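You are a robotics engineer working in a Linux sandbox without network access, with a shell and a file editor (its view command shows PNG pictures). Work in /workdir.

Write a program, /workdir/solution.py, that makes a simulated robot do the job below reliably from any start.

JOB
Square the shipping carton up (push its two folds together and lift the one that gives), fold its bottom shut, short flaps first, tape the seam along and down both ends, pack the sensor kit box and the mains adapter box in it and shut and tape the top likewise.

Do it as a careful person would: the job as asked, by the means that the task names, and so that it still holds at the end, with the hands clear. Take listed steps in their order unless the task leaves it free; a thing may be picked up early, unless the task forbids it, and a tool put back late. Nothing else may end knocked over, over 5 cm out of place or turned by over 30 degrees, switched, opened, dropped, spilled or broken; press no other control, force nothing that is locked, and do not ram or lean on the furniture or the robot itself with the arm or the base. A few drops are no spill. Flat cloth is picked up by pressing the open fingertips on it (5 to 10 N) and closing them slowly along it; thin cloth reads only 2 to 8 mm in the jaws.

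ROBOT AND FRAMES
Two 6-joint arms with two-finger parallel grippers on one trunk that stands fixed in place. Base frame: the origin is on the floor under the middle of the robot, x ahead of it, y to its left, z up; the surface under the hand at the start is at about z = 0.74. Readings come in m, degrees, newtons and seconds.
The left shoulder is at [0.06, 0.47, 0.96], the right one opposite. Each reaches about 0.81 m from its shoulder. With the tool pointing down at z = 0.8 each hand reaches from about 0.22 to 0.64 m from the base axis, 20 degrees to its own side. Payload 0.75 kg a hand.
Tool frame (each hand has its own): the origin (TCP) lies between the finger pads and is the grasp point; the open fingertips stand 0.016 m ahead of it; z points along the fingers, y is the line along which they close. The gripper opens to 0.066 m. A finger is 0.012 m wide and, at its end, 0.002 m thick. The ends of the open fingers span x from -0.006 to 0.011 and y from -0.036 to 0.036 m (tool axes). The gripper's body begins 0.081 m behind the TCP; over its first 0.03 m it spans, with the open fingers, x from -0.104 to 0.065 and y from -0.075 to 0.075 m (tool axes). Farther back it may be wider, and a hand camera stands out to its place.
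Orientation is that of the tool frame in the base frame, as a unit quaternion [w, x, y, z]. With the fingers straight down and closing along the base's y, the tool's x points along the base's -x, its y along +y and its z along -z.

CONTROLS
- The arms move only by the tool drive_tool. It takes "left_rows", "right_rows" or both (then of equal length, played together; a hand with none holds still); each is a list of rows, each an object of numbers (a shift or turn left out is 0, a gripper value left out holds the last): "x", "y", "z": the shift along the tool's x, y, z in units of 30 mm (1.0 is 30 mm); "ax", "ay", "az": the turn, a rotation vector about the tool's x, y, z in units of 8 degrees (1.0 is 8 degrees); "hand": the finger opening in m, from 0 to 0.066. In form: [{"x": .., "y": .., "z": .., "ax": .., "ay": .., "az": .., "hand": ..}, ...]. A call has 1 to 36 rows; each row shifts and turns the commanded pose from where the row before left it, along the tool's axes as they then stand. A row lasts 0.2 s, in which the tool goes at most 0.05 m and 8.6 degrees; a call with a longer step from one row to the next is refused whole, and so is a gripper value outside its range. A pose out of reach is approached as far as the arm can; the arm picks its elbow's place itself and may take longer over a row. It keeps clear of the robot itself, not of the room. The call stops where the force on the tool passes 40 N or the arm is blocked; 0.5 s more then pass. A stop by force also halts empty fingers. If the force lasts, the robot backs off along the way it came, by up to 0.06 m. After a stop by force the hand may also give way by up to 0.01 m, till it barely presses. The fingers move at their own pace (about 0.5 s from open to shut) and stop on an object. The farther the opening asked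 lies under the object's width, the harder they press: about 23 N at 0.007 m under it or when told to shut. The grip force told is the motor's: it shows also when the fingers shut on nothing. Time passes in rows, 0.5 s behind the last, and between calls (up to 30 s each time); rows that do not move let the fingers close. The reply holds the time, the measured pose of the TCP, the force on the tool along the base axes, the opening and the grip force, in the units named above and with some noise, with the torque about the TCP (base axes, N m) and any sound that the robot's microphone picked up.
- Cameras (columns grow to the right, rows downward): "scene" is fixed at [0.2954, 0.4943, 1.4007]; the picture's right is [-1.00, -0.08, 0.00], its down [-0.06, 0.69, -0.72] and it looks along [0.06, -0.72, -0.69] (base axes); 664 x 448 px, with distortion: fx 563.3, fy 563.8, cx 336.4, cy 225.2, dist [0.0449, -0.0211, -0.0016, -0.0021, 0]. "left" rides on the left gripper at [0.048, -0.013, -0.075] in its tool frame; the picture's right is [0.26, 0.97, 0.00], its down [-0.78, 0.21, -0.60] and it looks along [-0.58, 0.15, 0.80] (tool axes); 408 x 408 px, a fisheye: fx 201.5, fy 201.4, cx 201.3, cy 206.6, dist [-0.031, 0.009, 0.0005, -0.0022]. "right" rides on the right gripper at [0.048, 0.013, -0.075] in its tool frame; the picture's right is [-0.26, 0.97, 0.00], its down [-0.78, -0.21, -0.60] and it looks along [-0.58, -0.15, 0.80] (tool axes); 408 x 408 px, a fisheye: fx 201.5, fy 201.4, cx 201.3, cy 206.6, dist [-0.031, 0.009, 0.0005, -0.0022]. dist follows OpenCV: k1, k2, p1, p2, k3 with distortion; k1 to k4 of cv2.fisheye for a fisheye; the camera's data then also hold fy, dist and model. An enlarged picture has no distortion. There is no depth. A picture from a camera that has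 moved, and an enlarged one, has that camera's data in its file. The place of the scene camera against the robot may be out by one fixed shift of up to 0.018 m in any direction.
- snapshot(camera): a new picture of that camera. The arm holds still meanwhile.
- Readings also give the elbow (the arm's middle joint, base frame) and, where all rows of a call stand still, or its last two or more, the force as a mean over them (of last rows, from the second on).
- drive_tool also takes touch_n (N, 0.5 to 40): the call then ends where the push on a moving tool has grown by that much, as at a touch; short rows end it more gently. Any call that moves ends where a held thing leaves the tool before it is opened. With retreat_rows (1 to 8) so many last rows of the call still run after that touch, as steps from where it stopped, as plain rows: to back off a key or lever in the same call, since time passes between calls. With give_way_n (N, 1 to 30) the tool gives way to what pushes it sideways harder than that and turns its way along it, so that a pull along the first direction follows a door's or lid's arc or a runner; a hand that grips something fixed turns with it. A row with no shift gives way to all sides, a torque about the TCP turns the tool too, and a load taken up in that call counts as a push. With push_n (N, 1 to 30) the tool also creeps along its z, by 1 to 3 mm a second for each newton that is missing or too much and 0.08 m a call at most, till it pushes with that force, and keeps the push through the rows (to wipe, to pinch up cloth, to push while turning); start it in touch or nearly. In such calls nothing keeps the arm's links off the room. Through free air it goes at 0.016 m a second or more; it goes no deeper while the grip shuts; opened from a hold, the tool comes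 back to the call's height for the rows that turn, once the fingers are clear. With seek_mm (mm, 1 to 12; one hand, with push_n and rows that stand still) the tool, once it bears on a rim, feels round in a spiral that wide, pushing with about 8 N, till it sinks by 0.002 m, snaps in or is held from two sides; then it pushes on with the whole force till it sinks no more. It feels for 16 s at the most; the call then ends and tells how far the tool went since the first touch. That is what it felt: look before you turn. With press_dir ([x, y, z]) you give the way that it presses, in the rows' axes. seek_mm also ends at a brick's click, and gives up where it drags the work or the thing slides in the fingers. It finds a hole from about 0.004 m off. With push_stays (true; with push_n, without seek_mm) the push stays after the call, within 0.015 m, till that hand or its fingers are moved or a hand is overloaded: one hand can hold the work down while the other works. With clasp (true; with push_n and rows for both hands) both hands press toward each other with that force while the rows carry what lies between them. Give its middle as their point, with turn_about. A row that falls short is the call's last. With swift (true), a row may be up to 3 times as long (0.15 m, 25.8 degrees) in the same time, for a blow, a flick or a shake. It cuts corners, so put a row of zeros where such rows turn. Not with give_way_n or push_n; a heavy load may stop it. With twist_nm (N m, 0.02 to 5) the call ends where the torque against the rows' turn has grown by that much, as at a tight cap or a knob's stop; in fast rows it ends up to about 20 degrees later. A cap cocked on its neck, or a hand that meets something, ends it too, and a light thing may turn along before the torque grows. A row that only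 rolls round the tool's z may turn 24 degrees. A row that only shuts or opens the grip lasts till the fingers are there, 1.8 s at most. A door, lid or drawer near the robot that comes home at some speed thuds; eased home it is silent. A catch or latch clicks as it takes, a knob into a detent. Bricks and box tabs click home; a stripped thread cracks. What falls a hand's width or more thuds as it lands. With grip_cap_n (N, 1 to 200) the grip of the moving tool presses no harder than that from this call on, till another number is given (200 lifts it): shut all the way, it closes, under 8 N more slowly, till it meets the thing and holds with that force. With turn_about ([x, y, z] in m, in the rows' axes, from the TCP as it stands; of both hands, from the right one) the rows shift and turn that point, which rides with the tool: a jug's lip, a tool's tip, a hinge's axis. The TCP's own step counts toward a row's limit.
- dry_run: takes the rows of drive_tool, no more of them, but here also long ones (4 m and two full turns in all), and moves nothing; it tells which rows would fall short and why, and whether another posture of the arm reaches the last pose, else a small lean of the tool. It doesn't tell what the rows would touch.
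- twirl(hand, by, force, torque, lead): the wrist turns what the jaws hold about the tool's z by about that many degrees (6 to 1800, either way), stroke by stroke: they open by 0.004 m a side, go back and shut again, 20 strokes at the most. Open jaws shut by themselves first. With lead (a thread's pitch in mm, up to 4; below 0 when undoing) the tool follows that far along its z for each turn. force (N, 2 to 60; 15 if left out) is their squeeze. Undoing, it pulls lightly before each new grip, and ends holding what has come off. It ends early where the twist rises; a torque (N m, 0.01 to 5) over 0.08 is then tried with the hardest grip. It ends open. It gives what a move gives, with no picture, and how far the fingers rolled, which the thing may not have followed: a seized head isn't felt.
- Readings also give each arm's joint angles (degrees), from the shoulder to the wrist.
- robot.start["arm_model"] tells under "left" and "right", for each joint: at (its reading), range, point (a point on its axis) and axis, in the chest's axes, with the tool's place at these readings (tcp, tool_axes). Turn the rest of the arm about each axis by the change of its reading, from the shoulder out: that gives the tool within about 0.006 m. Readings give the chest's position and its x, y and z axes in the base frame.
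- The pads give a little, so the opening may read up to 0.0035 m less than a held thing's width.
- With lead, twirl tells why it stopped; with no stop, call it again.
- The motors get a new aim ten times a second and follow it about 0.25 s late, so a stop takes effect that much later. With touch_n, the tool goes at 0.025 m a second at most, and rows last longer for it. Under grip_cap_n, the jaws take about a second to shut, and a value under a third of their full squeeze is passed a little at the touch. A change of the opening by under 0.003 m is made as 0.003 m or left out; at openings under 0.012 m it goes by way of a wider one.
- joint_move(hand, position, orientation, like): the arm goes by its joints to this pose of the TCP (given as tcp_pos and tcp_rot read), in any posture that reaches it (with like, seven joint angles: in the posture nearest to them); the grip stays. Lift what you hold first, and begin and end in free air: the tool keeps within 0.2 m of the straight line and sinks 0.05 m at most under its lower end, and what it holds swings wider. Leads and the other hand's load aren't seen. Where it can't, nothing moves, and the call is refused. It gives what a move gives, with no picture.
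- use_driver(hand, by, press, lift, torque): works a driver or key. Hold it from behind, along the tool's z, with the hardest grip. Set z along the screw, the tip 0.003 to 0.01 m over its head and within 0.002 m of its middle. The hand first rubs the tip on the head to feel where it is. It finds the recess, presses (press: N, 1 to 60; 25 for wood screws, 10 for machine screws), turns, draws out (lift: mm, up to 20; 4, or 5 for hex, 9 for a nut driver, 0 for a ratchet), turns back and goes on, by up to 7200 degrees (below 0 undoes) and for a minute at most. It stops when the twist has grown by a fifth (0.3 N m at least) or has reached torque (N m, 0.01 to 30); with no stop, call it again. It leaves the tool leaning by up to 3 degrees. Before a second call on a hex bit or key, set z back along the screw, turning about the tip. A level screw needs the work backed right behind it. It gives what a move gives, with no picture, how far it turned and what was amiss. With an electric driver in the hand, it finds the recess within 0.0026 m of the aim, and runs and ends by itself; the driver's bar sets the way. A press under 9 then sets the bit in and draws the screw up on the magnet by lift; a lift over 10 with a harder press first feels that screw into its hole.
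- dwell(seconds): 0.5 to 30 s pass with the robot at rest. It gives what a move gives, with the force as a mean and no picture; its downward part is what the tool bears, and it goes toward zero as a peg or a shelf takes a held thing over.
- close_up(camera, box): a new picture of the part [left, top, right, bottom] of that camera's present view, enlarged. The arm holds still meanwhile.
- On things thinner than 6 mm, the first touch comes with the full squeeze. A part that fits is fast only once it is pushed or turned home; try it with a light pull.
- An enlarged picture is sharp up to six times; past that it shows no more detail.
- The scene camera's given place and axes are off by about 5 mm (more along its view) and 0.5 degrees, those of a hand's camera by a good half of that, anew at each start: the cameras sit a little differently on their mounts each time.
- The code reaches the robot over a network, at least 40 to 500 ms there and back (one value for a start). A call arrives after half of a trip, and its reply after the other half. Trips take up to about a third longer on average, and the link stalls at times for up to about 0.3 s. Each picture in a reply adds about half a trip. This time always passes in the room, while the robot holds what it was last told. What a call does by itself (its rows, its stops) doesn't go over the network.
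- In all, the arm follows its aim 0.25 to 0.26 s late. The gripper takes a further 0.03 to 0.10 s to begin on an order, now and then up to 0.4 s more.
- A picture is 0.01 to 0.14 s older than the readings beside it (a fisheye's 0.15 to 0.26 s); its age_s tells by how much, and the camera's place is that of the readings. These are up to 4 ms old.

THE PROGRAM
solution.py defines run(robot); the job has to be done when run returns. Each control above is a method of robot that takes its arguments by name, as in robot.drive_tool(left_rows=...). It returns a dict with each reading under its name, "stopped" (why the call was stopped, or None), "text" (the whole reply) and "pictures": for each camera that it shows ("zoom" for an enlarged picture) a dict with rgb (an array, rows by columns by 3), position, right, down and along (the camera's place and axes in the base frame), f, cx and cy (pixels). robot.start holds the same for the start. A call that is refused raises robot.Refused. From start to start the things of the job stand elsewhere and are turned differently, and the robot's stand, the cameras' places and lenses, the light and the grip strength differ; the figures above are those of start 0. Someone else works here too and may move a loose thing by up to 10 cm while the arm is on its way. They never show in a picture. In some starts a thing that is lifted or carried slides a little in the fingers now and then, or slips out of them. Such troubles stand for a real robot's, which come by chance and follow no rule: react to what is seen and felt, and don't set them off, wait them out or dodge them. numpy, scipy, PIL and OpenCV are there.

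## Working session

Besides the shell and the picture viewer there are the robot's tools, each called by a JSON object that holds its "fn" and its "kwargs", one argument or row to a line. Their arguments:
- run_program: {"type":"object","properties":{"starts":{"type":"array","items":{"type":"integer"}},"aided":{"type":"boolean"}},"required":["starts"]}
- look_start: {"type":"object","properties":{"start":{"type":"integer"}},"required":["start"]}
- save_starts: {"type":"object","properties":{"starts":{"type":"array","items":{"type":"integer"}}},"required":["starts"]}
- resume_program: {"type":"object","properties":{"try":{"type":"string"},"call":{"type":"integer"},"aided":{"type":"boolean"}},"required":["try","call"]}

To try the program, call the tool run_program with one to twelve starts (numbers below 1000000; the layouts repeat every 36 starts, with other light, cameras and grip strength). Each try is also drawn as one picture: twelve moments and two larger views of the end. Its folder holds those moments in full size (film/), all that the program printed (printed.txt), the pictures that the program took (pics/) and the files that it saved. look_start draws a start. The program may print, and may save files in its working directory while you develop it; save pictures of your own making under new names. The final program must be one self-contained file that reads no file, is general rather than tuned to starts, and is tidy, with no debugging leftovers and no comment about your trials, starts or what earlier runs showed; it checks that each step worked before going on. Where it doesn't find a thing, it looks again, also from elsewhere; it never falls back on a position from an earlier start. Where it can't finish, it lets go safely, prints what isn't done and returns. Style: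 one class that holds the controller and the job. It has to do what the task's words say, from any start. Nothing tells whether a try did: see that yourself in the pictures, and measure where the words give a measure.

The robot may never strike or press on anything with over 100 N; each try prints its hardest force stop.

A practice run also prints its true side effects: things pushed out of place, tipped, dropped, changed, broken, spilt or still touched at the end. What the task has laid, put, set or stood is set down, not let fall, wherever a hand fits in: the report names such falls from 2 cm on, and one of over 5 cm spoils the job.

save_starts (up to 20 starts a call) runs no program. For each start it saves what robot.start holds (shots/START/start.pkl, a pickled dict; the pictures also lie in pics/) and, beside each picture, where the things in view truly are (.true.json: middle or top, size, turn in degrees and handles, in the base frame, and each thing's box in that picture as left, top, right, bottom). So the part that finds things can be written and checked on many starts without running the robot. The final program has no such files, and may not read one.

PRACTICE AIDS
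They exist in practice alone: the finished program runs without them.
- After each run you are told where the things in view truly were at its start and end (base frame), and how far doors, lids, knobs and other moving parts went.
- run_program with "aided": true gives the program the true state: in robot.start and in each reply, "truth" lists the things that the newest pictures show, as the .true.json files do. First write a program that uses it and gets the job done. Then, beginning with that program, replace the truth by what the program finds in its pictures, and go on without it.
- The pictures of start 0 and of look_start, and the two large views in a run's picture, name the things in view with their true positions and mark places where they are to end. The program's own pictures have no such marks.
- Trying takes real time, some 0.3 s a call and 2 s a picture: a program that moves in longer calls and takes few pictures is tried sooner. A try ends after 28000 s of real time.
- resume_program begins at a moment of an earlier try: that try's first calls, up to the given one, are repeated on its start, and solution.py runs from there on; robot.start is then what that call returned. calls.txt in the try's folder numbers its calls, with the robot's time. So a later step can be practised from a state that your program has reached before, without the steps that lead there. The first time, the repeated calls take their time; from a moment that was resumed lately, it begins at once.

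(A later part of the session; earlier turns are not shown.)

{"fn": "run_program", "kwargs": {
  "starts": [108,120,121,122,123,124,127,128,129,140,141,142]
}}

```text
start 108: the program ran to its end; ended at 1115 s after 613 calls; force stops 0; side effects: none; picture: runs/122_start108/film.png
truly, at the start (base frame, m): shipping carton middle [0.322, -0.133, 0.742], turned -80.0 degrees; sensor kit box middle [0.477, 0.026, 0.76], turned 50.0 degrees; shipping carton inside top [0.278, -0.141, 0.818], turned -80.0 degrees; mains adapter box middle [0.329, 0.071, 0.76], turned -134.0 degrees; shipping carton back top flap middle [0.435, -0.266, 0.751], turned to 0.0 degrees (shut 90.0, open 0.0); shipping carton back wall middle [0.348, -0.281, 0.751], turned to 178.0 degrees (shut 90.0, open 0.0); shipping carton back bottom flap middle [0.26, -0.296, 0.751], turned to 0.0 degrees (shut 90.0, open 0.0); shipping carton front top flap middle [0.41, -0.118, 0.742], turned to 0.0 degrees (shut 90.0, open 0.0); shipping carton left top flap middle [0.401, -0.089, 0.748], turned to 0.0 degrees (shut 90.0, open 0.0); shipping carton left wall middle [0.317, -0.104, 0.748], turned to 2.0 degrees (shut 90.0, open 0.0); blue patch plug middle [0.422, 0.148, 0.746], turned -90.0 degrees; shipping carton front bottom flap middle [0.235, -0.148, 0.742], turned to 0.0 degrees (shut 90.0, open 0.0); blue patch lead middle [0.313, 0.172, 0.743]; shipping carton left bottom flap middle [0.233, -0.118, 0.748], turned to 0.0 degrees (shut 90.0, open 0.0); blue patch plug middle [0.422, 0.196, 0.746], turned -90.0 degrees; red tape gun middle [0.502, -0.491, 0.769], turned 17.0 degrees
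truly, at the end (base frame, m): shipping carton middle [0.456, -0.103, 0.792], turned -55.0 degrees; shipping carton back top flap middle [0.363, -0.171, 0.843], turned to 90.1 degrees (shut 90.0, open 0.0); shipping carton right top flap middle [0.433, -0.205, 0.839], turned to 90.0 degrees (shut 90.0, open 0.0); shipping carton back wall middle [0.331, -0.193, 0.792], turned to 90.7 degrees (shut 90.0, open 0.0); black patch lead middle [0.313, 0.276, 0.743]; shipping carton front top flap middle [0.425, -0.125, 0.843], turned to 90.3 degrees (shut 90.0, open 0.0); shipping carton left top flap middle [0.353, -0.091, 0.829], turned to 104.7 degrees (shut 90.0, open 0.0); black patch plug middle [0.422, 0.252, 0.746], turned -90.0 degrees; blue patch lead middle [0.313, 0.172, 0.743]; blue patch plug middle [0.422, 0.196, 0.746], turned -90.0 degrees; red tape gun middle [0.508, -0.497, 0.769], turned 16.0 degrees; blue patch plug middle [0.422, 0.148, 0.746], turned -90.0 degrees; shipping carton left wall middle [0.332, -0.061, 0.792], turned to 89.3 degrees (shut 90.0, open 0.0)
truly, parts that move: shipping carton back top flap turns from 90 (shut) to 0 (open) degrees: 0 at the start, -63.9 to 91.3 on the way, 90.1 at the end; shipping carton back wall turns from 90 (shut) to 0 (open) degrees: 178 at the start, 49.8 to 178 on the way, 90.7 at the end; shipping carton back bottom flap turns from 90 (shut) to 0 (open) degrees: 0 at the start, -1.5 to 90.4 on the way, 90 at the end; shipping carton front top flap turns from 90 (shut) to 0 (open) degrees: 0 at the start, -68.1 to 90.3 on the way, 90.3 at the end; shipping carton left top flap turns from 90 (shut) to 0 (open) degrees: 0 at the start, 0 to 172 on the way, 104.7 at the end; shipping carton left wall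 turns from 90 (shut) to 0 (open) degrees: 2 at the start, 2 to 130.2 on the way, 89.3 at the end; shipping carton front bottom flap turns from 90 (shut) to 0 (open) degrees: 0 at the start, -1.5 to 90.4 on the way, 90 at the end; shipping carton left bottom flap turns from 90 (shut) to 0 (open) degrees: 0 at the start, 0 to 172 on the way, 89.7 at the end
Could not set the two boxes aside: stopped in row 8 (right hand): the held thing left the tool; the commanded pose is now the measured one.
The carton is packed and taped.

start 120: the program ran to its end; ended at 110 s after 62 calls; force stops 0; side effects: pk adapter is still touched; picture: runs/122_start120/film.png
truly, at the start (base frame, m): sensor kit box middle [0.672, 0.113, 0.76], turned 12.0 degrees; shipping carton inside top [0.33, -0.111, 0.818], turned -76.0 degrees; mains adapter box middle [0.447, 0.099, 0.76], turned 166.0 degrees; shipping carton left bottom flap middle [0.283, -0.092, 0.748], turned to 0.0 degrees (shut 90.0, open 0.0); shipping carton front bottom flap middle [0.287, -0.122, 0.742], turned to 0.0 degrees (shut 90.0, open 0.0); shipping carton left wall middle [0.366, -0.072, 0.748], turned to 2.0 degrees (shut 90.0, open 0.0); shipping carton back bottom flap middle [0.323, -0.268, 0.751], turned to 0.0 degrees (shut 90.0, open 0.0); shipping carton back wall middle [0.409, -0.246, 0.751], turned to 178.0 degrees (shut 90.0, open 0.0); shipping carton left top flap middle [0.448, -0.051, 0.748], turned to 0.0 degrees (shut 90.0, open 0.0); shipping carton front top flap middle [0.459, -0.08, 0.742], turned to 0.0 degrees (shut 90.0, open 0.0); shipping carton back top flap middle [0.495, -0.225, 0.751], turned to 0.0 degrees (shut 90.0, open 0.0); burnt power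 module middle [0.341, 0.89, 0.749], turned -84.0 degrees; green patch plug middle [0.422, 0.504, 0.746], turned -90.0 degrees; green patch lead middle [0.313, 0.48, 0.743]; long thumb nut middle [0.34, 1.006, 0.797], turned -90.0 degrees; green patch plug middle [0.422, 0.456, 0.746], turned -90.0 degrees
truly, at the end (base frame, m): sensor kit box middle [0.723, 0.065, 0.76], turned 11.0 degrees; shipping carton inside top [0.33, -0.111, 0.818], turned -76.0 degrees; mains adapter box middle [0.1, 0.082, 0.853], turned 90.0 degrees; shipping carton back bottom flap middle [0.323, -0.268, 0.751], turned to 0.0 degrees (shut 90.0, open 0.0); black patch lead middle [0.313, 0.376, 0.743]; blue patch lead middle [0.313, 0.272, 0.743]; black patch plug middle [0.422, 0.352, 0.746], turned -90.0 degrees; black patch plug middle [0.422, 0.4, 0.746], turned -90.0 degrees; green patch lead middle [0.313, 0.48, 0.743]; blue patch plug middle [0.422, 0.296, 0.746], turned -90.0 degrees; shipping carton back wall middle [0.409, -0.246, 0.751], turned to 178.0 degrees (shut 90.0, open 0.0); red tape gun middle [0.433, -0.479, 0.769], turned 2.0 degrees; green patch plug middle [0.422, 0.456, 0.746], turned -90.0 degrees; blue patch plug middle [0.422, 0.248, 0.746], turned -90.0 degrees; green patch plug middle [0.422, 0.504, 0.746], turned -90.0 degrees; shipping carton back top flap middle [0.495, -0.225, 0.751], turned to 0.0 degrees (shut 90.0, open 0.0)
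truly, parts that move: shipping carton left bottom flap turns from 90 (shut) to 0 (open) degrees: 0 at the start, 0 to 0 on the way, 0 at the end; shipping carton front bottom flap turns from 90 (shut) to 0 (open) degrees: 0 at the start, 0 to 0 on the way, 0 at the end; shipping carton left wall turns from 90 (shut) to 0 (open) degrees: 2 at the start, 2 to 2 on the way, 2 at the end; shipping carton back bottom flap turns from 90 (shut) to 0 (open) degrees: 0 at the start, 0 to 0 on the way, 0 at the end; shipping carton back wall turns from 90 (shut) to 0 (open) degrees: 178 at the start, 178 to 178 on the way, 178 at the end; shipping carton left top flap turns from 90 (shut) to 0 (open) degrees: 0 at the start, 0 to 0 on the way, 0 at the end; shipping carton front top flap turns from 90 (shut) to 0 (open) degrees: 0 at the start, 0 to 0 on the way, 0 at the end; shipping carton back top flap turns from 90 (shut) to 0 (open) degrees: 0 at the start, 0 to 0 on the way, 0 at the end
Could not set the two boxes aside: no hand can reach.
Could not set the two boxes aside: no hand can reach.
Could not set the two boxes aside: no hand can reach.
Could not set the two boxes aside: no hand can reach.
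Could not set the two boxes aside: no hand can reach.
Not done: set the two boxes aside; square the carton up; stand it on its top; fold its bottom shut; tape its bottom; turn it over; pack the mains adapter box; pack the sensor kit box; fold its top shut; tape its top.

start 121: the program ran to its end; ended at 1100 s after 605 calls; force stops 0; side effects: none; picture: runs/122_start121/film.png
truly, at the start (base frame, m): shipping carton middle [0.298, 0.028, 0.742], turned -82.0 degrees; sensor kit box middle [0.649, 0.098, 0.76], turned 167.0 degrees; shipping carton inside top [0.254, 0.021, 0.818], turned -82.0 degrees; mains adapter box middle [0.454, 0.112, 0.76], turned 88.0 degrees; blue patch plug middle [0.422, 0.248, 0.746], turned -90.0 degrees; blue patch lead middle [0.313, 0.272, 0.743]; blue patch plug middle [0.422, 0.296, 0.746], turned -90.0 degrees; shipping carton back wall middle [0.32, -0.121, 0.751], turned to 178.0 degrees (shut 90.0, open 0.0); black patch plug middle [0.422, 0.352, 0.746], turned -90.0 degrees; shipping carton left top flap middle [0.378, 0.07, 0.748], turned to 0.0 degrees (shut 90.0, open 0.0); shipping carton back top flap middle [0.408, -0.108, 0.751], turned to 0.0 degrees (shut 90.0, open 0.0); shipping carton back bottom flap middle [0.232, -0.134, 0.751], turned to 0.0 degrees (shut 90.0, open 0.0); black patch lead middle [0.313, 0.376, 0.743]; shipping carton left wall middle [0.294, 0.058, 0.748], turned to 2.0 degrees (shut 90.0, open 0.0); shipping carton right bottom flap middle [0.241, -0.163, 0.744], turned to -0.0 degrees (shut 90.0, open 0.0); shipping carton front top flap middle [0.386, 0.041, 0.742], turned to 0.0 degrees (shut 90.0, open 0.0)
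truly, at the end (base frame, m): shipping carton middle [0.45, -0.104, 0.792], turned -53.0 degrees; shipping carton back top flap middle [0.361, -0.178, 0.843], turned to 90.1 degrees (shut 90.0, open 0.0); shipping carton right top flap middle [0.43, -0.209, 0.839], turned to 90.0 degrees (shut 90.0, open 0.0); shipping carton back wall middle [0.331, -0.201, 0.792], turned to 92.5 degrees (shut 90.0, open 0.0); black patch lead middle [0.313, 0.376, 0.743]; red tape gun middle [0.414, -0.388, 0.769], turned 14.0 degrees; blue patch lead middle [0.313, 0.272, 0.743]; black patch plug middle [0.422, 0.352, 0.746], turned -90.0 degrees; black patch plug middle [0.422, 0.4, 0.746], turned -90.0 degrees; blue patch plug middle [0.422, 0.296, 0.746], turned -90.0 degrees; green patch lead middle [0.313, 0.48, 0.743]; shipping carton front top flap middle [0.42, -0.127, 0.843], turned to 90.3 degrees (shut 90.0, open 0.0); green patch plug middle [0.422, 0.456, 0.746], turned -90.0 degrees; blue patch plug middle [0.422, 0.248, 0.746], turned -90.0 degrees; shipping carton left top flap middle [0.35, -0.096, 0.829], turned to 104.8 degrees (shut 90.0, open 0.0); green patch plug middle [0.422, 0.504, 0.746], turned -90.0 degrees
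truly, parts that move: shipping carton back wall turns from 90 (shut) to 0 (open) degrees: 178 at the start, 53.2 to 178 on the way, 92.5 at the end; shipping carton left top flap turns from 90 (shut) to 0 (open) degrees: 0 at the start, 0 to 172 on the way, 104.8 at the end; shipping carton back top flap turns from 90 (shut) to 0 (open) degrees: 0 at the start, -48.3 to 90.8 on the way, 90.1 at the end; shipping carton back bottom flap turns from 90 (shut) to 0 (open) degrees: 0 at the start, -1.5 to 90.4 on the way, 90 at the end; shipping carton left wall turns from 90 (shut) to 0 (open) degrees: 2 at the start, 2 to 126.8 on the way, 87.5 at the end; shipping carton right bottom flap turns from 90 (shut) to 0 (open) degrees: -0 at the start, -0 to 172 on the way, 89.7 at the end; shipping carton front top flap turns from 90 (shut) to 0 (open) degrees: 0 at the start, -63.5 to 90.3 on the way, 90.3 at the end; shipping carton left bottom flap turns from 90 (shut) to 0 (open) degrees: 0 at the start, 0 to 172 on the way, 89.7 at the end
The carton is packed and taped.

start 122: the program ran to its end; ended at 1291 s after 666 calls; force stops 0; side effects: none; picture: runs/122_start122/film.png
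truly, at the start (base frame, m): shipping carton middle [0.412, -0.133, 0.742], turned -82.0 degrees; sensor kit box middle [0.562, 0.086, 0.76], turned -118.0 degrees; shipping carton inside top [0.367, -0.139, 0.818], turned -82.0 degrees; mains adapter box middle [0.357, 0.054, 0.76], turned -177.0 degrees; shipping carton left bottom flap middle [0.323, -0.115, 0.748], turned to 0.0 degrees (shut 90.0, open 0.0); shipping carton front bottom flap middle [0.324, -0.145, 0.742], turned to 0.0 degrees (shut 90.0, open 0.0); shipping carton left wall middle [0.407, -0.103, 0.748], turned to 2.0 degrees (shut 90.0, open 0.0); blue patch lead middle [0.363, 0.222, 0.743]; shipping carton back bottom flap middle [0.345, -0.293, 0.751], turned to 0.0 degrees (shut 90.0, open 0.0); shipping carton back wall middle [0.433, -0.281, 0.751], turned to 178.0 degrees (shut 90.0, open 0.0); blue patch plug middle [0.472, 0.198, 0.746], turned -90.0 degrees; shipping carton right bottom flap middle [0.353, -0.323, 0.744], turned to -0.0 degrees (shut 90.0, open 0.0); blue patch plug middle [0.472, 0.246, 0.746], turned -90.0 degrees; shipping carton left top flap middle [0.492, -0.091, 0.748], turned to 0.0 degrees (shut 90.0, open 0.0); shipping carton right wall middle [0.437, -0.311, 0.744], turned to 2.0 degrees (shut 90.0, open 0.0); shipping carton front top flap middle [0.5, -0.12, 0.742], turned to 0.0 degrees (shut 90.0, open 0.0)
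truly, at the end (base frame, m): shipping carton middle [0.45, -0.101, 0.792], turned -54.0 degrees; shipping carton back top flap middle [0.36, -0.174, 0.843], turned to 90.1 degrees (shut 90.0, open 0.0); shipping carton right top flap middle [0.428, -0.205, 0.839], turned to 90.0 degrees (shut 90.0, open 0.0); shipping carton back wall middle [0.329, -0.196, 0.792], turned to 92.5 degrees (shut 90.0, open 0.0); black patch lead middle [0.363, 0.326, 0.743]; green patch lead middle [0.363, 0.43, 0.743]; shipping carton right wall middle [0.452, -0.236, 0.792], turned to 87.5 degrees (shut 90.0, open 0.0); shipping carton front top flap middle [0.419, -0.124, 0.843], turned to 90.3 degrees (shut 90.0, open 0.0); blue patch lead middle [0.363, 0.222, 0.743]; shipping carton left top flap middle [0.349, -0.091, 0.829], turned to 104.8 degrees (shut 90.0, open 0.0); black patch plug middle [0.472, 0.35, 0.746], turned -90.0 degrees; black patch plug middle [0.472, 0.302, 0.746], turned -90.0 degrees; blue patch plug middle [0.472, 0.246, 0.746], turned -90.0 degrees; red tape gun middle [0.453, -0.542, 0.769], turned -7.0 degrees; blue patch plug middle [0.472, 0.198, 0.746], turned -90.0 degrees; shipping carton left wall middle [0.327, -0.062, 0.792], turned to 87.5 degrees (shut 90.0, open 0.0)
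truly, parts that move: shipping carton left bottom flap turns from 90 (shut) to 0 (open) degrees: 0 at the start, 0 to 172 on the way, 89.7 at the end; shipping carton front bottom flap turns from 90 (shut) to 0 (open) degrees: 0 at the start, -1.5 to 90.5 on the way, 90 at the end; shipping carton left wall turns from 90 (shut) to 0 (open) degrees: 2 at the start, 2 to 125.8 on the way, 87.5 at the end; shipping carton back bottom flap turns from 90 (shut) to 0 (open) degrees: 0 at the start, -1.5 to 90.5 on the way, 90 at the end; shipping carton back wall turns from 90 (shut) to 0 (open) degrees: 178 at the start, 54.2 to 178 on the way, 92.5 at the end; shipping carton right bottom flap turns from 90 (shut) to 0 (open) degrees: -0 at the start, -0 to 172 on the way, 89.7 at the end; shipping carton left top flap turns from 90 (shut) to 0 (open) degrees: 0 at the start, 0 to 172 on the way, 104.8 at the end; shipping carton right wall turns from 90 (shut) to 0 (open) degrees: 2 at the start, 2 to 125.8 on the way, 87.5 at the end
Could not tape its bottom: stopped in row 5 (right hand): the held thing left the tool; the commanded pose is now the measured one.
The carton is packed and taped.

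start 123: the program ran to its end; ended at 1201 s after 668 calls; force stops 0; side effects: none; picture: runs/122_start123/film.png
truly, at the start (base frame, m): shipping carton middle [0.442, -0.112, 0.742], turned -56.0 degrees; sensor kit box middle [0.389, 0.086, 0.76], turned 147.0 degrees; shipping carton inside top [0.405, -0.137, 0.818], turned -56.0 degrees; mains adapter box middle [0.588, 0.082, 0.76], turned 89.0 degrees; shipping carton front bottom flap middle [0.368, -0.162, 0.742], turned to 0.0 degrees (shut 90.0, open 0.0); shipping carton left bottom flap middle [0.355, -0.134, 0.748], turned to 0.0 degrees (shut 90.0, open 0.0); shipping carton back bottom flap middle [0.452, -0.286, 0.751], turned to 0.0 degrees (shut 90.0, open 0.0); shipping carton left wall middle [0.425, -0.087, 0.748], turned to 2.0 degrees (shut 90.0, open 0.0); shipping carton back wall middle [0.526, -0.236, 0.751], turned to 178.0 degrees (shut 90.0, open 0.0); shipping carton left top flap middle [0.495, -0.04, 0.748], turned to 0.0 degrees (shut 90.0, open 0.0); shipping carton front top flap middle [0.516, -0.062, 0.742], turned to 0.0 degrees (shut 90.0, open 0.0); burnt power module middle [0.391, 0.84, 0.749], turned -84.0 degrees; shipping carton back top flap middle [0.599, -0.187, 0.751], turned to 0.0 degrees (shut 90.0, open 0.0); red tape gun middle [0.444, -0.476, 0.769], turned 16.0 degrees; long thumb nut middle [0.39, 0.956, 0.797], turned -90.0 degrees; module cooler middle [0.391, 1.0, 0.788], turned -90.0 degrees
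truly, at the end (base frame, m): shipping carton middle [0.452, -0.102, 0.792], turned -54.0 degrees; shipping carton back top flap middle [0.362, -0.175, 0.843], turned to 90.1 degrees (shut 90.0, open 0.0); shipping carton right top flap middle [0.43, -0.206, 0.839], turned to 90.0 degrees (shut 90.0, open 0.0); shipping carton back wall middle [0.331, -0.197, 0.792], turned to 92.5 degrees (shut 90.0, open 0.0); black patch lead middle [0.363, 0.326, 0.743]; green patch lead middle [0.363, 0.43, 0.743]; shipping carton front top flap middle [0.421, -0.125, 0.843], turned to 90.3 degrees (shut 90.0, open 0.0); blue patch lead middle [0.363, 0.222, 0.743]; shipping carton left top flap middle [0.352, -0.092, 0.829], turned to 104.9 degrees (shut 90.0, open 0.0); black patch plug middle [0.472, 0.35, 0.746], turned -90.0 degrees; red tape gun middle [0.451, -0.481, 0.769], turned 10.0 degrees; green patch plug middle [0.472, 0.406, 0.746], turned -90.0 degrees; black patch plug middle [0.472, 0.302, 0.746], turned -90.0 degrees; green patch plug middle [0.472, 0.454, 0.746], turned -90.0 degrees; blue patch plug middle [0.472, 0.246, 0.746], turned -90.0 degrees; blue patch plug middle [0.472, 0.198, 0.746], turned -90.0 degrees
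truly, parts that move: shipping carton front bottom flap turns from 90 (shut) to 0 (open) degrees: 0 at the start, -1.5 to 90.4 on the way, 90 at the end; shipping carton left bottom flap turns from 90 (shut) to 0 (open) degrees: 0 at the start, 0 to 172 on the way, 89.7 at the end; shipping carton back bottom flap turns from 90 (shut) to 0 (open) degrees: 0 at the start, -1.5 to 90.4 on the way, 90 at the end; shipping carton left wall turns from 90 (shut) to 0 (open) degrees: 2 at the start, 2 to 130.5 on the way, 87.5 at the end; shipping carton back wall turns from 90 (shut) to 0 (open) degrees: 178 at the start, 49.5 to 178 on the way, 92.5 at the end; shipping carton left top flap turns from 90 (shut) to 0 (open) degrees: 0 at the start, 0 to 172 on the way, 104.9 at the end; shipping carton front top flap turns from 90 (shut) to 0 (open) degrees: 0 at the start, -72.4 to 90.3 on the way, 90.3 at the end; shipping carton back top flap turns from 90 (shut) to 0 (open) degrees: 0 at the start, -63.7 to 90.8 on the way, 90.1 at the end
Could not tape its top: stopped in row 4 (right hand): the held thing left the tool; the commanded pose is now the measured one.
The carton is packed and taped.

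start 124: the program ran to its end; ended at 948 s after 525 calls; force stops 0; side effects: none; picture: runs/122_start124/film.png
truly, at the start (base frame, m): sensor kit box middle [0.533, 0.071, 0.76], turned 166.0 degrees; shipping carton inside top [0.318, -0.033, 0.818], turned -108.0 degrees; mains adapter box middle [0.556, 0.17, 0.76], turned -99.0 degrees; shipping carton back wall middle [0.314, -0.189, 0.751], turned to 178.0 degrees (shut 90.0, open 0.0); shipping carton left wall middle [0.37, -0.018, 0.748], turned to 2.0 degrees (shut 90.0, open 0.0); shipping carton back top flap middle [0.398, -0.217, 0.751], turned to 0.0 degrees (shut 90.0, open 0.0); shipping carton back bottom flap middle [0.23, -0.162, 0.751], turned to 0.0 degrees (shut 90.0, open 0.0); shipping carton front top flap middle [0.445, -0.074, 0.742], turned to 0.0 degrees (shut 90.0, open 0.0); shipping carton front bottom flap middle [0.276, -0.019, 0.742], turned to 0.0 degrees (shut 90.0, open 0.0); shipping carton right wall middle [0.305, -0.218, 0.744], turned to 2.0 degrees (shut 90.0, open 0.0); shipping carton left top flap middle [0.451, -0.045, 0.748], turned to 0.0 degrees (shut 90.0, open 0.0); shipping carton left bottom flap middle [0.289, 0.008, 0.748], turned to 0.0 degrees (shut 90.0, open 0.0); shipping carton right top flap middle [0.385, -0.244, 0.744], turned to -0.0 degrees (shut 90.0, open 0.0); shipping carton right bottom flap middle [0.224, -0.192, 0.744], turned to -0.0 degrees (shut 90.0, open 0.0); red tape gun middle [0.407, -0.387, 0.769], turned 7.0 degrees; blue patch plug middle [0.372, 0.248, 0.746], turned -90.0 degrees
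truly, at the end (base frame, m): shipping carton middle [0.353, -0.074, 0.792], turned -40.0 degrees; sensor kit box middle [0.308, -0.127, 0.763], turned -129.0 degrees; mains adapter box middle [0.352, -0.164, 0.767], turned 49.0 degrees; shipping carton back top flap middle [0.275, -0.176, 0.872], turned to 41.7 degrees (shut 90.0, open 0.0); shipping carton right top flap middle [0.357, -0.181, 0.84], turned to 88.5 degrees (shut 90.0, open 0.0); shipping carton back wall middle [0.258, -0.196, 0.792], turned to 92.6 degrees (shut 90.0, open 0.0); shipping carton right wall middle [0.387, -0.204, 0.792], turned to 87.4 degrees (shut 90.0, open 0.0); shipping carton front top flap middle [0.335, -0.095, 0.87], turned to 45.4 degrees (shut 90.0, open 0.0); black patch lead middle [0.263, 0.376, 0.743]; black patch plug middle [0.372, 0.352, 0.746], turned -90.0 degrees; black patch plug middle [0.372, 0.4, 0.746], turned -90.0 degrees; red tape gun middle [0.42, -0.392, 0.769], turned 4.0 degrees; blue patch plug middle [0.372, 0.296, 0.746], turned -90.0 degrees; blue patch lead middle [0.263, 0.272, 0.743]; green patch plug middle [0.372, 0.456, 0.746], turned -90.0 degrees; blue patch plug middle [0.372, 0.248, 0.746], turned -90.0 degrees
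truly, parts that move: shipping carton back wall turns from 90 (shut) to 0 (open) degrees: 178 at the start, 53.8 to 178 on the way, 92.6 at the end; shipping carton left wall turns from 90 (shut) to 0 (open) degrees: 2 at the start, 2 to 126.2 on the way, 87.4 at the end; shipping carton back top flap turns from 90 (shut) to 0 (open) degrees: 0 at the start, -66.5 to 90.8 on the way, 41.7 at the end; shipping carton back bottom flap turns from 90 (shut) to 0 (open) degrees: 0 at the start, -1.5 to 90.4 on the way, 90 at the end; shipping carton front top flap turns from 90 (shut) to 0 (open) degrees: 0 at the start, -64.7 to 90.3 on the way, 45.4 at the end; shipping carton front bottom flap turns from 90 (shut) to 0 (open) degrees: 0 at the start, -1.5 to 90.4 on the way, 90 at the end; shipping carton right wall turns from 90 (shut) to 0 (open) degrees: 2 at the start, 2 to 126.2 on the way, 87.4 at the end; shipping carton left top flap turns from 90 (shut) to 0 (open) degrees: 0 at the start, 0 to 172 on the way, 104.1 at the end
Could not tape its top: no hand can reach.
Could not tape its top: no room to tape the carton.
Could not tape its top: no room to tape the carton.
Could not tape its top: no room to tape the carton.
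Could not tape its top: no room to tape the carton.
Not done: tape its top.

start 127: the program ran to its end; ended at 1180 s after 616 calls; force stops 0; side effects: none; picture: runs/122_start127/film.png
truly, at the start (base frame, m): shipping carton middle [0.425, 0.035, 0.742], turned -90.0 degrees; sensor kit box middle [0.455, 0.224, 0.76], turned -77.0 degrees; shipping carton inside top [0.381, 0.035, 0.818], turned -90.0 degrees; mains adapter box middle [0.364, 0.238, 0.76], turned -67.0 degrees; shipping carton back bottom flap middle [0.337, -0.115, 0.751], turned to 0.0 degrees (shut 90.0, open 0.0); shipping carton back wall middle [0.425, -0.115, 0.751], turned to 178.0 degrees (shut 90.0, open 0.0); shipping carton front bottom flap middle [0.337, 0.035, 0.742], turned to 0.0 degrees (shut 90.0, open 0.0); shipping carton left bottom flap middle [0.341, 0.065, 0.748], turned to 0.0 degrees (shut 90.0, open 0.0); blue patch lead middle [0.363, 0.372, 0.743]; shipping carton left wall middle [0.426, 0.065, 0.748], turned to 2.0 degrees (shut 90.0, open 0.0); shipping carton back top flap middle [0.514, -0.115, 0.751], turned to 0.0 degrees (shut 90.0, open 0.0); blue patch plug middle [0.472, 0.348, 0.746], turned -90.0 degrees; shipping carton front top flap middle [0.514, 0.035, 0.742], turned to 0.0 degrees (shut 90.0, open 0.0); blue patch plug middle [0.472, 0.396, 0.746], turned -90.0 degrees; shipping carton left top flap middle [0.51, 0.065, 0.748], turned to 0.0 degrees (shut 90.0, open 0.0); black patch lead middle [0.363, 0.476, 0.743]
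truly, at the end (base frame, m): shipping carton middle [0.458, -0.093, 0.792], turned -54.0 degrees; shipping carton back top flap middle [0.369, -0.166, 0.843], turned to 90.1 degrees (shut 90.0, open 0.0); shipping carton right top flap middle [0.437, -0.197, 0.839], turned to 90.0 degrees (shut 90.0, open 0.0); shipping carton back wall middle [0.338, -0.189, 0.792], turned to 92.5 degrees (shut 90.0, open 0.0); blue patch lead middle [0.363, 0.372, 0.743]; black patch lead middle [0.363, 0.476, 0.743]; shipping carton front top flap middle [0.427, -0.115, 0.843], turned to 90.3 degrees (shut 90.0, open 0.0); blue patch plug middle [0.472, 0.348, 0.746], turned -90.0 degrees; blue patch plug middle [0.472, 0.396, 0.746], turned -90.0 degrees; shipping carton left top flap middle [0.357, -0.084, 0.829], turned to 104.9 degrees (shut 90.0, open 0.0); black patch plug middle [0.472, 0.452, 0.746], turned -90.0 degrees; red tape gun middle [0.491, -0.351, 0.769], turned 8.0 degrees; fuse pack middle [0.319, -0.572, 0.757], turned 178.0 degrees; black patch plug middle [0.472, 0.5, 0.746], turned -90.0 degrees; green patch plug middle [0.472, 0.556, 0.746], turned -90.0 degrees; shipping carton left wall middle [0.334, -0.055, 0.792], turned to 87.5 degrees (shut 90.0, open 0.0)
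truly, parts that move: shipping carton back bottom flap turns from 90 (shut) to 0 (open) degrees: 0 at the start, -1.5 to 90.3 on the way, 90 at the end; shipping carton back wall turns from 90 (shut) to 0 (open) degrees: 178 at the start, 53.2 to 178 on the way, 92.5 at the end; shipping carton front bottom flap turns from 90 (shut) to 0 (open) degrees: 0 at the start, -1.5 to 90.4 on the way, 90 at the end; shipping carton left bottom flap turns from 90 (shut) to 0 (open) degrees: 0 at the start, 0 to 172 on the way, 89.7 at the end; shipping carton left wall turns from 90 (shut) to 0 (open) degrees: 2 at the start, 2 to 126.8 on the way, 87.5 at the end; shipping carton back top flap turns from 90 (shut) to 0 (open) degrees: 0 at the start, -61.8 to 90.8 on the way, 90.1 at the end; shipping carton front top flap turns from 90 (shut) to 0 (open) degrees: 0 at the start, -69.3 to 90.3 on the way, 90.3 at the end; shipping carton left top flap turns from 90 (shut) to 0 (open) degrees: 0 at the start, 0 to 172 on the way, 104.9 at the end
The carton is packed and taped.

start 128: the program ran to its end; ended at 1151 s after 643 calls; force stops 0; side effects: none; picture: runs/122_start128/film.png
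truly, at the start (base frame, m): shipping carton middle [0.445, -0.134, 0.742], turned -93.0 degrees; sensor kit box middle [0.529, 0.039, 0.76], turned -173.0 degrees; shipping carton inside top [0.4, -0.131, 0.818], turned -93.0 degrees; mains adapter box middle [0.363, 0.081, 0.76], turned -167.0 degrees; blue patch plug middle [0.422, 0.148, 0.746], turned -90.0 degrees; blue patch plug middle [0.422, 0.196, 0.746], turned -90.0 degrees; blue patch lead middle [0.313, 0.172, 0.743]; black patch plug middle [0.422, 0.252, 0.746], turned -90.0 degrees; black patch plug middle [0.422, 0.3, 0.746], turned -90.0 degrees; black patch lead middle [0.313, 0.276, 0.743]; shipping carton back wall middle [0.436, -0.283, 0.751], turned to 178.0 degrees (shut 90.0, open 0.0); shipping carton back bottom flap middle [0.347, -0.278, 0.751], turned to 0.0 degrees (shut 90.0, open 0.0); shipping carton right wall middle [0.434, -0.313, 0.744], turned to 2.0 degrees (shut 90.0, open 0.0); shipping carton right bottom flap middle [0.349, -0.308, 0.744], turned to -0.0 degrees (shut 90.0, open 0.0); shipping carton back top flap middle [0.524, -0.289, 0.751], turned to 0.0 degrees (shut 90.0, open 0.0); shipping carton right top flap middle [0.519, -0.318, 0.744], turned to -0.0 degrees (shut 90.0, open 0.0)
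truly, at the end (base frame, m): shipping carton middle [0.453, -0.109, 0.792], turned -55.0 degrees; shipping carton back top flap middle [0.362, -0.18, 0.843], turned to 90.1 degrees (shut 90.0, open 0.0); shipping carton right top flap middle [0.43, -0.213, 0.839], turned to 90.0 degrees (shut 90.0, open 0.0); shipping carton back wall middle [0.33, -0.202, 0.792], turned to 92.5 degrees (shut 90.0, open 0.0); green patch lead middle [0.313, 0.38, 0.743]; black patch lead middle [0.313, 0.276, 0.743]; shipping carton right wall middle [0.453, -0.243, 0.792], turned to 87.5 degrees (shut 90.0, open 0.0); green patch plug middle [0.422, 0.356, 0.746], turned -90.0 degrees; green patch plug middle [0.422, 0.404, 0.746], turned -90.0 degrees; black patch plug middle [0.422, 0.3, 0.746], turned -90.0 degrees; shipping carton front top flap middle [0.421, -0.131, 0.843], turned to 90.3 degrees (shut 90.0, open 0.0); black patch plug middle [0.422, 0.252, 0.746], turned -90.0 degrees; shipping carton left top flap middle [0.353, -0.097, 0.829], turned to 104.7 degrees (shut 90.0, open 0.0); blue patch lead middle [0.313, 0.172, 0.743]; blue patch plug middle [0.422, 0.196, 0.746], turned -90.0 degrees; red tape gun middle [0.464, -0.515, 0.769], turned -5.0 degrees
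truly, parts that move: shipping carton back wall turns from 90 (shut) to 0 (open) degrees: 178 at the start, 54.6 to 178 on the way, 92.5 at the end; shipping carton back bottom flap turns from 90 (shut) to 0 (open) degrees: 0 at the start, -1.5 to 90.4 on the way, 90 at the end; shipping carton right wall turns from 90 (shut) to 0 (open) degrees: 2 at the start, 2 to 125.4 on the way, 87.5 at the end; shipping carton right bottom flap turns from 90 (shut) to 0 (open) degrees: -0 at the start, -0 to 172 on the way, 89.7 at the end; shipping carton back top flap turns from 90 (shut) to 0 (open) degrees: 0 at the start, -61.2 to 90.8 on the way, 90.1 at the end; shipping carton right top flap turns from 90 (shut) to 0 (open) degrees: -0 at the start, -0 to 109.2 on the way, 90 at the end; shipping carton front bottom flap turns from 90 (shut) to 0 (open) degrees: 0 at the start, -1.5 to 90.4 on the way, 90 at the end; shipping carton left wall turns from 90 (shut) to 0 (open) degrees: 2 at the start, 2 to 125.4 on the way, 87.5 at the end
Could not tape its top: stopped in row 36 (right hand): the held thing left the tool; the commanded pose is now the measured one.
The carton is packed and taped.

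start 129: the program ran to its end; ended at 1196 s after 646 calls; force stops 0; side effects: none; picture: runs/122_start129/film.png
truly, at the start (base frame, m): shipping carton middle [0.308, -0.161, 0.742], turned -106.0 degrees; sensor kit box middle [0.469, 0.001, 0.76], turned 163.0 degrees; shipping carton inside top [0.266, -0.148, 0.818], turned -106.0 degrees; mains adapter box middle [0.308, 0.019, 0.76], turned 133.0 degrees; shipping carton back top flap middle [0.352, -0.33, 0.751], turned to 0.0 degrees (shut 90.0, open 0.0); red tape gun middle [0.409, -0.49, 0.769], turned 13.0 degrees; blue patch plug middle [0.372, 0.148, 0.746], turned -90.0 degrees; shipping carton left wall middle [0.317, -0.132, 0.748], turned to 2.0 degrees (shut 90.0, open 0.0); shipping carton back wall middle [0.267, -0.305, 0.751], turned to 178.0 degrees (shut 90.0, open 0.0); shipping carton left bottom flap middle [0.235, -0.108, 0.748], turned to 0.0 degrees (shut 90.0, open 0.0); shipping carton left top flap middle [0.398, -0.156, 0.748], turned to 0.0 degrees (shut 90.0, open 0.0); shipping carton front top flap middle [0.394, -0.186, 0.742], turned to 0.0 degrees (shut 90.0, open 0.0); blue patch plug middle [0.372, 0.196, 0.746], turned -90.0 degrees; blue patch lead middle [0.263, 0.172, 0.743]; shipping carton front bottom flap middle [0.223, -0.136, 0.742], turned to 0.0 degrees (shut 90.0, open 0.0); black patch plug middle [0.372, 0.252, 0.746], turned -90.0 degrees
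truly, at the end (base frame, m): shipping carton middle [0.434, -0.099, 0.792], turned -54.0 degrees; shipping carton back top flap middle [0.344, -0.172, 0.843], turned to 90.1 degrees (shut 90.0, open 0.0); shipping carton right top flap middle [0.412, -0.203, 0.839], turned to 90.0 degrees (shut 90.0, open 0.0); shipping carton back wall middle [0.313, -0.194, 0.792], turned to 92.5 degrees (shut 90.0, open 0.0); shipping carton right wall middle [0.436, -0.234, 0.792], turned to 87.5 degrees (shut 90.0, open 0.0); shipping carton front top flap middle [0.403, -0.122, 0.843], turned to 90.3 degrees (shut 90.0, open 0.0); black patch plug middle [0.372, 0.252, 0.746], turned -90.0 degrees; red tape gun middle [0.41, -0.495, 0.769], turned 11.0 degrees; shipping carton left top flap middle [0.334, -0.089, 0.829], turned to 104.7 degrees (shut 90.0, open 0.0); blue patch plug middle [0.372, 0.196, 0.746], turned -90.0 degrees; blue patch lead middle [0.263, 0.172, 0.743]; blue patch plug middle [0.373, 0.153, 0.746], turned -88.0 degrees; shipping carton left wall middle [0.311, -0.06, 0.792], turned to 87.5 degrees (shut 90.0, open 0.0)
truly, parts that move: shipping carton back top flap turns from 90 (shut) to 0 (open) degrees: 0 at the start, -64.5 to 90.8 on the way, 90.1 at the end; shipping carton left wall turns from 90 (shut) to 0 (open) degrees: 2 at the start, 2 to 129.7 on the way, 87.5 at the end; shipping carton back wall turns from 90 (shut) to 0 (open) degrees: 178 at the start, 50.3 to 178 on the way, 92.5 at the end; shipping carton left bottom flap turns from 90 (shut) to 0 (open) degrees: 0 at the start, 0 to 172 on the way, 89.7 at the end; shipping carton left top flap turns from 90 (shut) to 0 (open) degrees: 0 at the start, 0 to 172 on the way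, 104.7 at the end; shipping carton front top flap turns from 90 (shut) to 0 (open) degrees: 0 at the start, -70.5 to 90.3 on the way, 90.3 at the end; shipping carton front bottom flap turns from 90 (shut) to 0 (open) degrees: 0 at the start, -1.5 to 90.4 on the way, 90 at the end; shipping carton back bottom flap turns from 90 (shut) to 0 (open) degrees: 0 at the start, -1.5 to 90.4 on the way, 90 at the end
Could not set the two boxes aside: stopped in row 4 (left hand): the held thing left the tool; the commanded pose is now the measured one.
The carton is packed and taped.

start 140: the program ran to its end; ended at 1133 s after 593 calls; force stops 0; side effects: none; picture: runs/122_start140/film.png
truly, at the start (base frame, m): shipping carton middle [0.36, -0.111, 0.742], turned -125.0 degrees; sensor kit box middle [0.514, 0.106, 0.76], turned 128.0 degrees; shipping carton inside top [0.323, -0.085, 0.818], turned -125.0 degrees; mains adapter box middle [0.376, 0.103, 0.76], turned -18.0 degrees; shipping carton left wall middle [0.377, -0.086, 0.748], turned to 2.0 degrees (shut 90.0, open 0.0); shipping carton left bottom flap middle [0.308, -0.037, 0.748], turned to 0.0 degrees (shut 90.0, open 0.0); shipping carton front bottom flap middle [0.287, -0.06, 0.742], turned to 0.0 degrees (shut 90.0, open 0.0); shipping carton back wall middle [0.273, -0.233, 0.751], turned to 178.0 degrees (shut 90.0, open 0.0); shipping carton left top flap middle [0.447, -0.135, 0.748], turned to 0.0 degrees (shut 90.0, open 0.0); shipping carton back bottom flap middle [0.201, -0.182, 0.751], turned to 0.0 degrees (shut 90.0, open 0.0); shipping carton front top flap middle [0.432, -0.162, 0.742], turned to 0.0 degrees (shut 90.0, open 0.0); shipping carton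 back top flap middle [0.346, -0.285, 0.751], turned to 0.0 degrees (shut 90.0, open 0.0); blue patch plug middle [0.372, 0.248, 0.746], turned -90.0 degrees; blue patch lead middle [0.263, 0.272, 0.743]; blue patch plug middle [0.372, 0.296, 0.746], turned -90.0 degrees; black patch plug middle [0.372, 0.352, 0.746], turned -90.0 degrees
truly, at the end (base frame, m): shipping carton middle [0.417, -0.111, 0.792], turned -56.0 degrees; shipping carton back top flap middle [0.326, -0.182, 0.843], turned to 90.1 degrees (shut 90.0, open 0.0); shipping carton right top flap middle [0.393, -0.215, 0.839], turned to 90.0 degrees (shut 90.0, open 0.0); shipping carton back wall middle [0.294, -0.203, 0.792], turned to 92.5 degrees (shut 90.0, open 0.0); shipping carton right wall middle [0.416, -0.245, 0.792], turned to 87.5 degrees (shut 90.0, open 0.0); shipping carton front top flap middle [0.386, -0.133, 0.843], turned to 90.3 degrees (shut 90.0, open 0.0); blue patch plug middle [0.373, 0.247, 0.746], turned -90.0 degrees; shipping carton left top flap middle [0.317, -0.099, 0.829], turned to 104.6 degrees (shut 90.0, open 0.0); red tape gun middle [0.461, -0.447, 0.769], turned -8.0 degrees; shipping carton left wall middle [0.295, -0.069, 0.792], turned to 87.5 degrees (shut 90.0, open 0.0); fuse pack middle [0.219, -0.672, 0.757], turned 178.0 degrees
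truly, parts that move: shipping carton left wall turns from 90 (shut) to 0 (open) degrees: 2 at the start, 2 to 127.8 on the way, 87.5 at the end; shipping carton left bottom flap turns from 90 (shut) to 0 (open) degrees: 0 at the start, 0 to 172 on the way, 89.7 at the end; shipping carton front bottom flap turns from 90 (shut) to 0 (open) degrees: 0 at the start, -1.5 to 90.4 on the way, 90 at the end; shipping carton back wall turns from 90 (shut) to 0 (open) degrees: 178 at the start, 52.2 to 178 on the way, 92.5 at the end; shipping carton left top flap turns from 90 (shut) to 0 (open) degrees: 0 at the start, 0 to 172 on the way, 104.6 at the end; shipping carton back bottom flap turns from 90 (shut) to 0 (open) degrees: 0 at the start, -1.5 to 90.4 on the way, 90 at the end; shipping carton front top flap turns from 90 (shut) to 0 (open) degrees: 0 at the start, -68.7 to 90.3 on the way, 90.3 at the end; shipping carton back top flap turns from 90 (shut) to 0 (open) degrees: 0 at the start, -63 to 90.8 on the way, 90.1 at the end
The carton is packed and taped.

start 141: the program ran to its end; ended at 1230 s after 687 calls; force stops 0; side effects: none; picture: runs/122_start141/film.png
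truly, at the start (base frame, m): shipping carton middle [0.335, -0.114, 0.742], turned -58.0 degrees; sensor kit box middle [0.546, 0.122, 0.76], turned 80.0 degrees; shipping carton inside top [0.297, -0.137, 0.818], turned -58.0 degrees; mains adapter box middle [0.326, 0.07, 0.76], turned -152.0 degrees; shipping carton left top flap middle [0.391, -0.043, 0.748], turned to 0.0 degrees (shut 90.0, open 0.0); shipping carton left wall middle [0.319, -0.088, 0.748], turned to 2.0 degrees (shut 90.0, open 0.0); shipping carton front top flap middle [0.41, -0.066, 0.742], turned to 0.0 degrees (shut 90.0, open 0.0); shipping carton left bottom flap middle [0.247, -0.133, 0.748], turned to 0.0 degrees (shut 90.0, open 0.0); shipping carton front bottom flap middle [0.259, -0.161, 0.742], turned to 0.0 degrees (shut 90.0, open 0.0); blue patch plug middle [0.422, 0.248, 0.746], turned -90.0 degrees; shipping carton back wall middle [0.414, -0.241, 0.751], turned to 178.0 degrees (shut 90.0, open 0.0); shipping carton back bottom flap middle [0.339, -0.288, 0.751], turned to 0.0 degrees (shut 90.0, open 0.0); blue patch lead middle [0.313, 0.272, 0.743]; shipping carton right wall middle [0.43, -0.266, 0.744], turned to 2.0 degrees (shut 90.0, open 0.0); shipping carton back top flap middle [0.489, -0.193, 0.751], turned to 0.0 degrees (shut 90.0, open 0.0); shipping carton right bottom flap middle [0.358, -0.311, 0.744], turned to -0.0 degrees (shut 90.0, open 0.0)
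truly, at the end (base frame, m): shipping carton middle [0.452, -0.104, 0.792], turned -55.0 degrees; shipping carton back top flap middle [0.361, -0.175, 0.843], turned to 90.1 degrees (shut 90.0, open 0.0); shipping carton right top flap middle [0.43, -0.207, 0.839], turned to 90.0 degrees (shut 90.0, open 0.0); shipping carton back wall middle [0.33, -0.197, 0.792], turned to 92.4 degrees (shut 90.0, open 0.0); black patch lead middle [0.313, 0.376, 0.743]; blue patch lead middle [0.313, 0.272, 0.743]; shipping carton right wall middle [0.453, -0.238, 0.792], turned to 87.6 degrees (shut 90.0, open 0.0); black patch plug middle [0.422, 0.352, 0.746], turned -90.0 degrees; black patch plug middle [0.422, 0.4, 0.746], turned -90.0 degrees; shipping carton front top flap middle [0.421, -0.126, 0.843], turned to 90.3 degrees (shut 90.0, open 0.0); blue patch plug middle [0.422, 0.296, 0.746], turned -90.0 degrees; red tape gun middle [0.441, -0.439, 0.769], turned 9.0 degrees; blue patch plug middle [0.422, 0.248, 0.746], turned -90.0 degrees; shipping carton left top flap middle [0.352, -0.093, 0.829], turned to 104.7 degrees (shut 90.0, open 0.0); shipping carton left wall middle [0.329, -0.063, 0.792], turned to 87.6 degrees (shut 90.0, open 0.0); fuse pack middle [0.269, -0.672, 0.757], turned 178.0 degrees
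truly, parts that move: shipping carton left top flap turns from 90 (shut) to 0 (open) degrees: 0 at the start, 0 to 172 on the way, 104.7 at the end; shipping carton left wall turns from 90 (shut) to 0 (open) degrees: 2 at the start, 2 to 129.6 on the way, 87.6 at the end; shipping carton front top flap turns from 90 (shut) to 0 (open) degrees: 0 at the start, -68.4 to 90.3 on the way, 90.3 at the end; shipping carton left bottom flap turns from 90 (shut) to 0 (open) degrees: 0 at the start, 0 to 172 on the way, 89.7 at the end; shipping carton front bottom flap turns from 90 (shut) to 0 (open) degrees: 0 at the start, -1.5 to 90.3 on the way, 90 at the end; shipping carton back wall turns from 90 (shut) to 0 (open) degrees: 178 at the start, 50.4 to 178 on the way, 92.4 at the end; shipping carton back bottom flap turns from 90 (shut) to 0 (open) degrees: 0 at the start, -1.5 to 90.4 on the way, 90 at the end; shipping carton right wall turns from 90 (shut) to 0 (open) degrees: 2 at the start, 2 to 129.6 on the way, 87.6 at the end
Could not tape its top: the tape doesn't lie right.
The carton is packed and taped.

start 142: the program ran to its end; ended at 961 s after 519 calls; force stops 2, the hardest at 40 N; side effects: pk node is still touched; pk adapter is still touched; picture: runs/122_start142/film.png
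truly, at the start (base frame, m): shipping carton middle [0.348, -0.168, 0.742], turned -102.0 degrees; sensor kit box middle [0.457, 0.053, 0.76], turned 166.0 degrees; shipping carton inside top [0.304, -0.158, 0.818], turned -102.0 degrees; mains adapter box middle [0.316, 0.087, 0.76], turned 148.0 degrees; blue patch plug middle [0.372, 0.198, 0.746], turned -90.0 degrees; shipping carton back wall middle [0.316, -0.314, 0.751], turned to 178.0 degrees (shut 90.0, open 0.0); shipping carton left wall middle [0.354, -0.138, 0.748], turned to 2.0 degrees (shut 90.0, open 0.0); blue patch plug middle [0.372, 0.246, 0.746], turned -90.0 degrees; blue patch lead middle [0.263, 0.222, 0.743]; shipping carton back top flap middle [0.403, -0.333, 0.751], turned to 0.0 degrees (shut 90.0, open 0.0); shipping carton front top flap middle [0.435, -0.186, 0.742], turned to 0.0 degrees (shut 90.0, open 0.0); shipping carton left top flap middle [0.437, -0.156, 0.748], turned to 0.0 degrees (shut 90.0, open 0.0); shipping carton back bottom flap middle [0.229, -0.295, 0.751], turned to 0.0 degrees (shut 90.0, open 0.0); shipping carton left bottom flap middle [0.271, -0.12, 0.748], turned to 0.0 degrees (shut 90.0, open 0.0); shipping carton front bottom flap middle [0.261, -0.149, 0.742], turned to 0.0 degrees (shut 90.0, open 0.0); black patch plug middle [0.372, 0.302, 0.746], turned -90.0 degrees
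truly, at the end (base frame, m): shipping carton middle [0.255, -0.09, 0.866], turned -40.0 degrees; sensor kit box middle [0.1, -0.046, 0.853], turned 120.0 degrees; shipping carton inside top [0.305, -0.031, 0.911], turned -40.0 degrees; mains adapter box middle [0.1, 0.083, 0.853], turned 121.0 degrees; shipping carton right bottom flap middle [0.361, -0.077, 0.912], turned to 91.8 degrees (shut 90.0, open 0.0); shipping carton front bottom flap middle [0.28, -0.061, 0.917], turned to 90.3 degrees (shut 90.0, open 0.0); black patch lead middle [0.263, 0.326, 0.743]; black patch plug middle [0.372, 0.35, 0.746], turned -90.0 degrees; shipping carton right wall middle [0.389, -0.103, 0.866], turned to 87.4 degrees (shut 90.0, open 0.0); green patch plug middle [0.372, 0.406, 0.746], turned -90.0 degrees; green patch lead middle [0.263, 0.43, 0.743]; black patch plug middle [0.372, 0.302, 0.746], turned -90.0 degrees; green patch plug middle [0.372, 0.454, 0.746], turned -90.0 degrees; blue patch plug middle [0.372, 0.246, 0.746], turned -90.0 degrees; blue patch lead middle [0.263, 0.222, 0.743]; blue patch plug middle [0.372, 0.198, 0.746], turned -90.0 degrees
truly, parts that move: shipping carton back wall turns from 90 (shut) to 0 (open) degrees: 178 at the start, 50.3 to 178 on the way, 92.6 at the end; shipping carton left wall turns from 90 (shut) to 0 (open) degrees: 2 at the start, 2 to 129.7 on the way, 87.4 at the end; shipping carton back top flap turns from 90 (shut) to 0 (open) degrees: 0 at the start, -1 to 3.9 on the way, 0.8 at the end; shipping carton front top flap turns from 90 (shut) to 0 (open) degrees: 0 at the start, -2.2 to 4.6 on the way, 0.5 at the end; shipping carton left top flap turns from 90 (shut) to 0 (open) degrees: 0 at the start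, 0 to 2.6 on the way, 0.9 at the end; shipping carton back bottom flap turns from 90 (shut) to 0 (open) degrees: 0 at the start, -1.5 to 90.4 on the way, 90.4 at the end; shipping carton left bottom flap turns from 90 (shut) to 0 (open) degrees: 0 at the start, 0 to 172 on the way, 92 at the end; shipping carton front bottom flap turns from 90 (shut) to 0 (open) degrees: 0 at the start, -1.5 to 90.4 on the way, 90.3 at the end
Could not tape its bottom: the tape doesn't lie right.
Could not tape its bottom: the tape doesn't lie right.
Could not tape its bottom: the roller is stuck.
Could not tape its bottom: stopped in row 17 (right hand): the held thing left the tool; the commanded pose is now the measured one.
Could not tape its bottom: stopped in row 2 (right hand): the force on the tool passed its limit at 40 N.
Not done: tape its bottom; turn it over; pack the mains adapter box; pack the sensor kit box; fold its top shut; tape its top.
```

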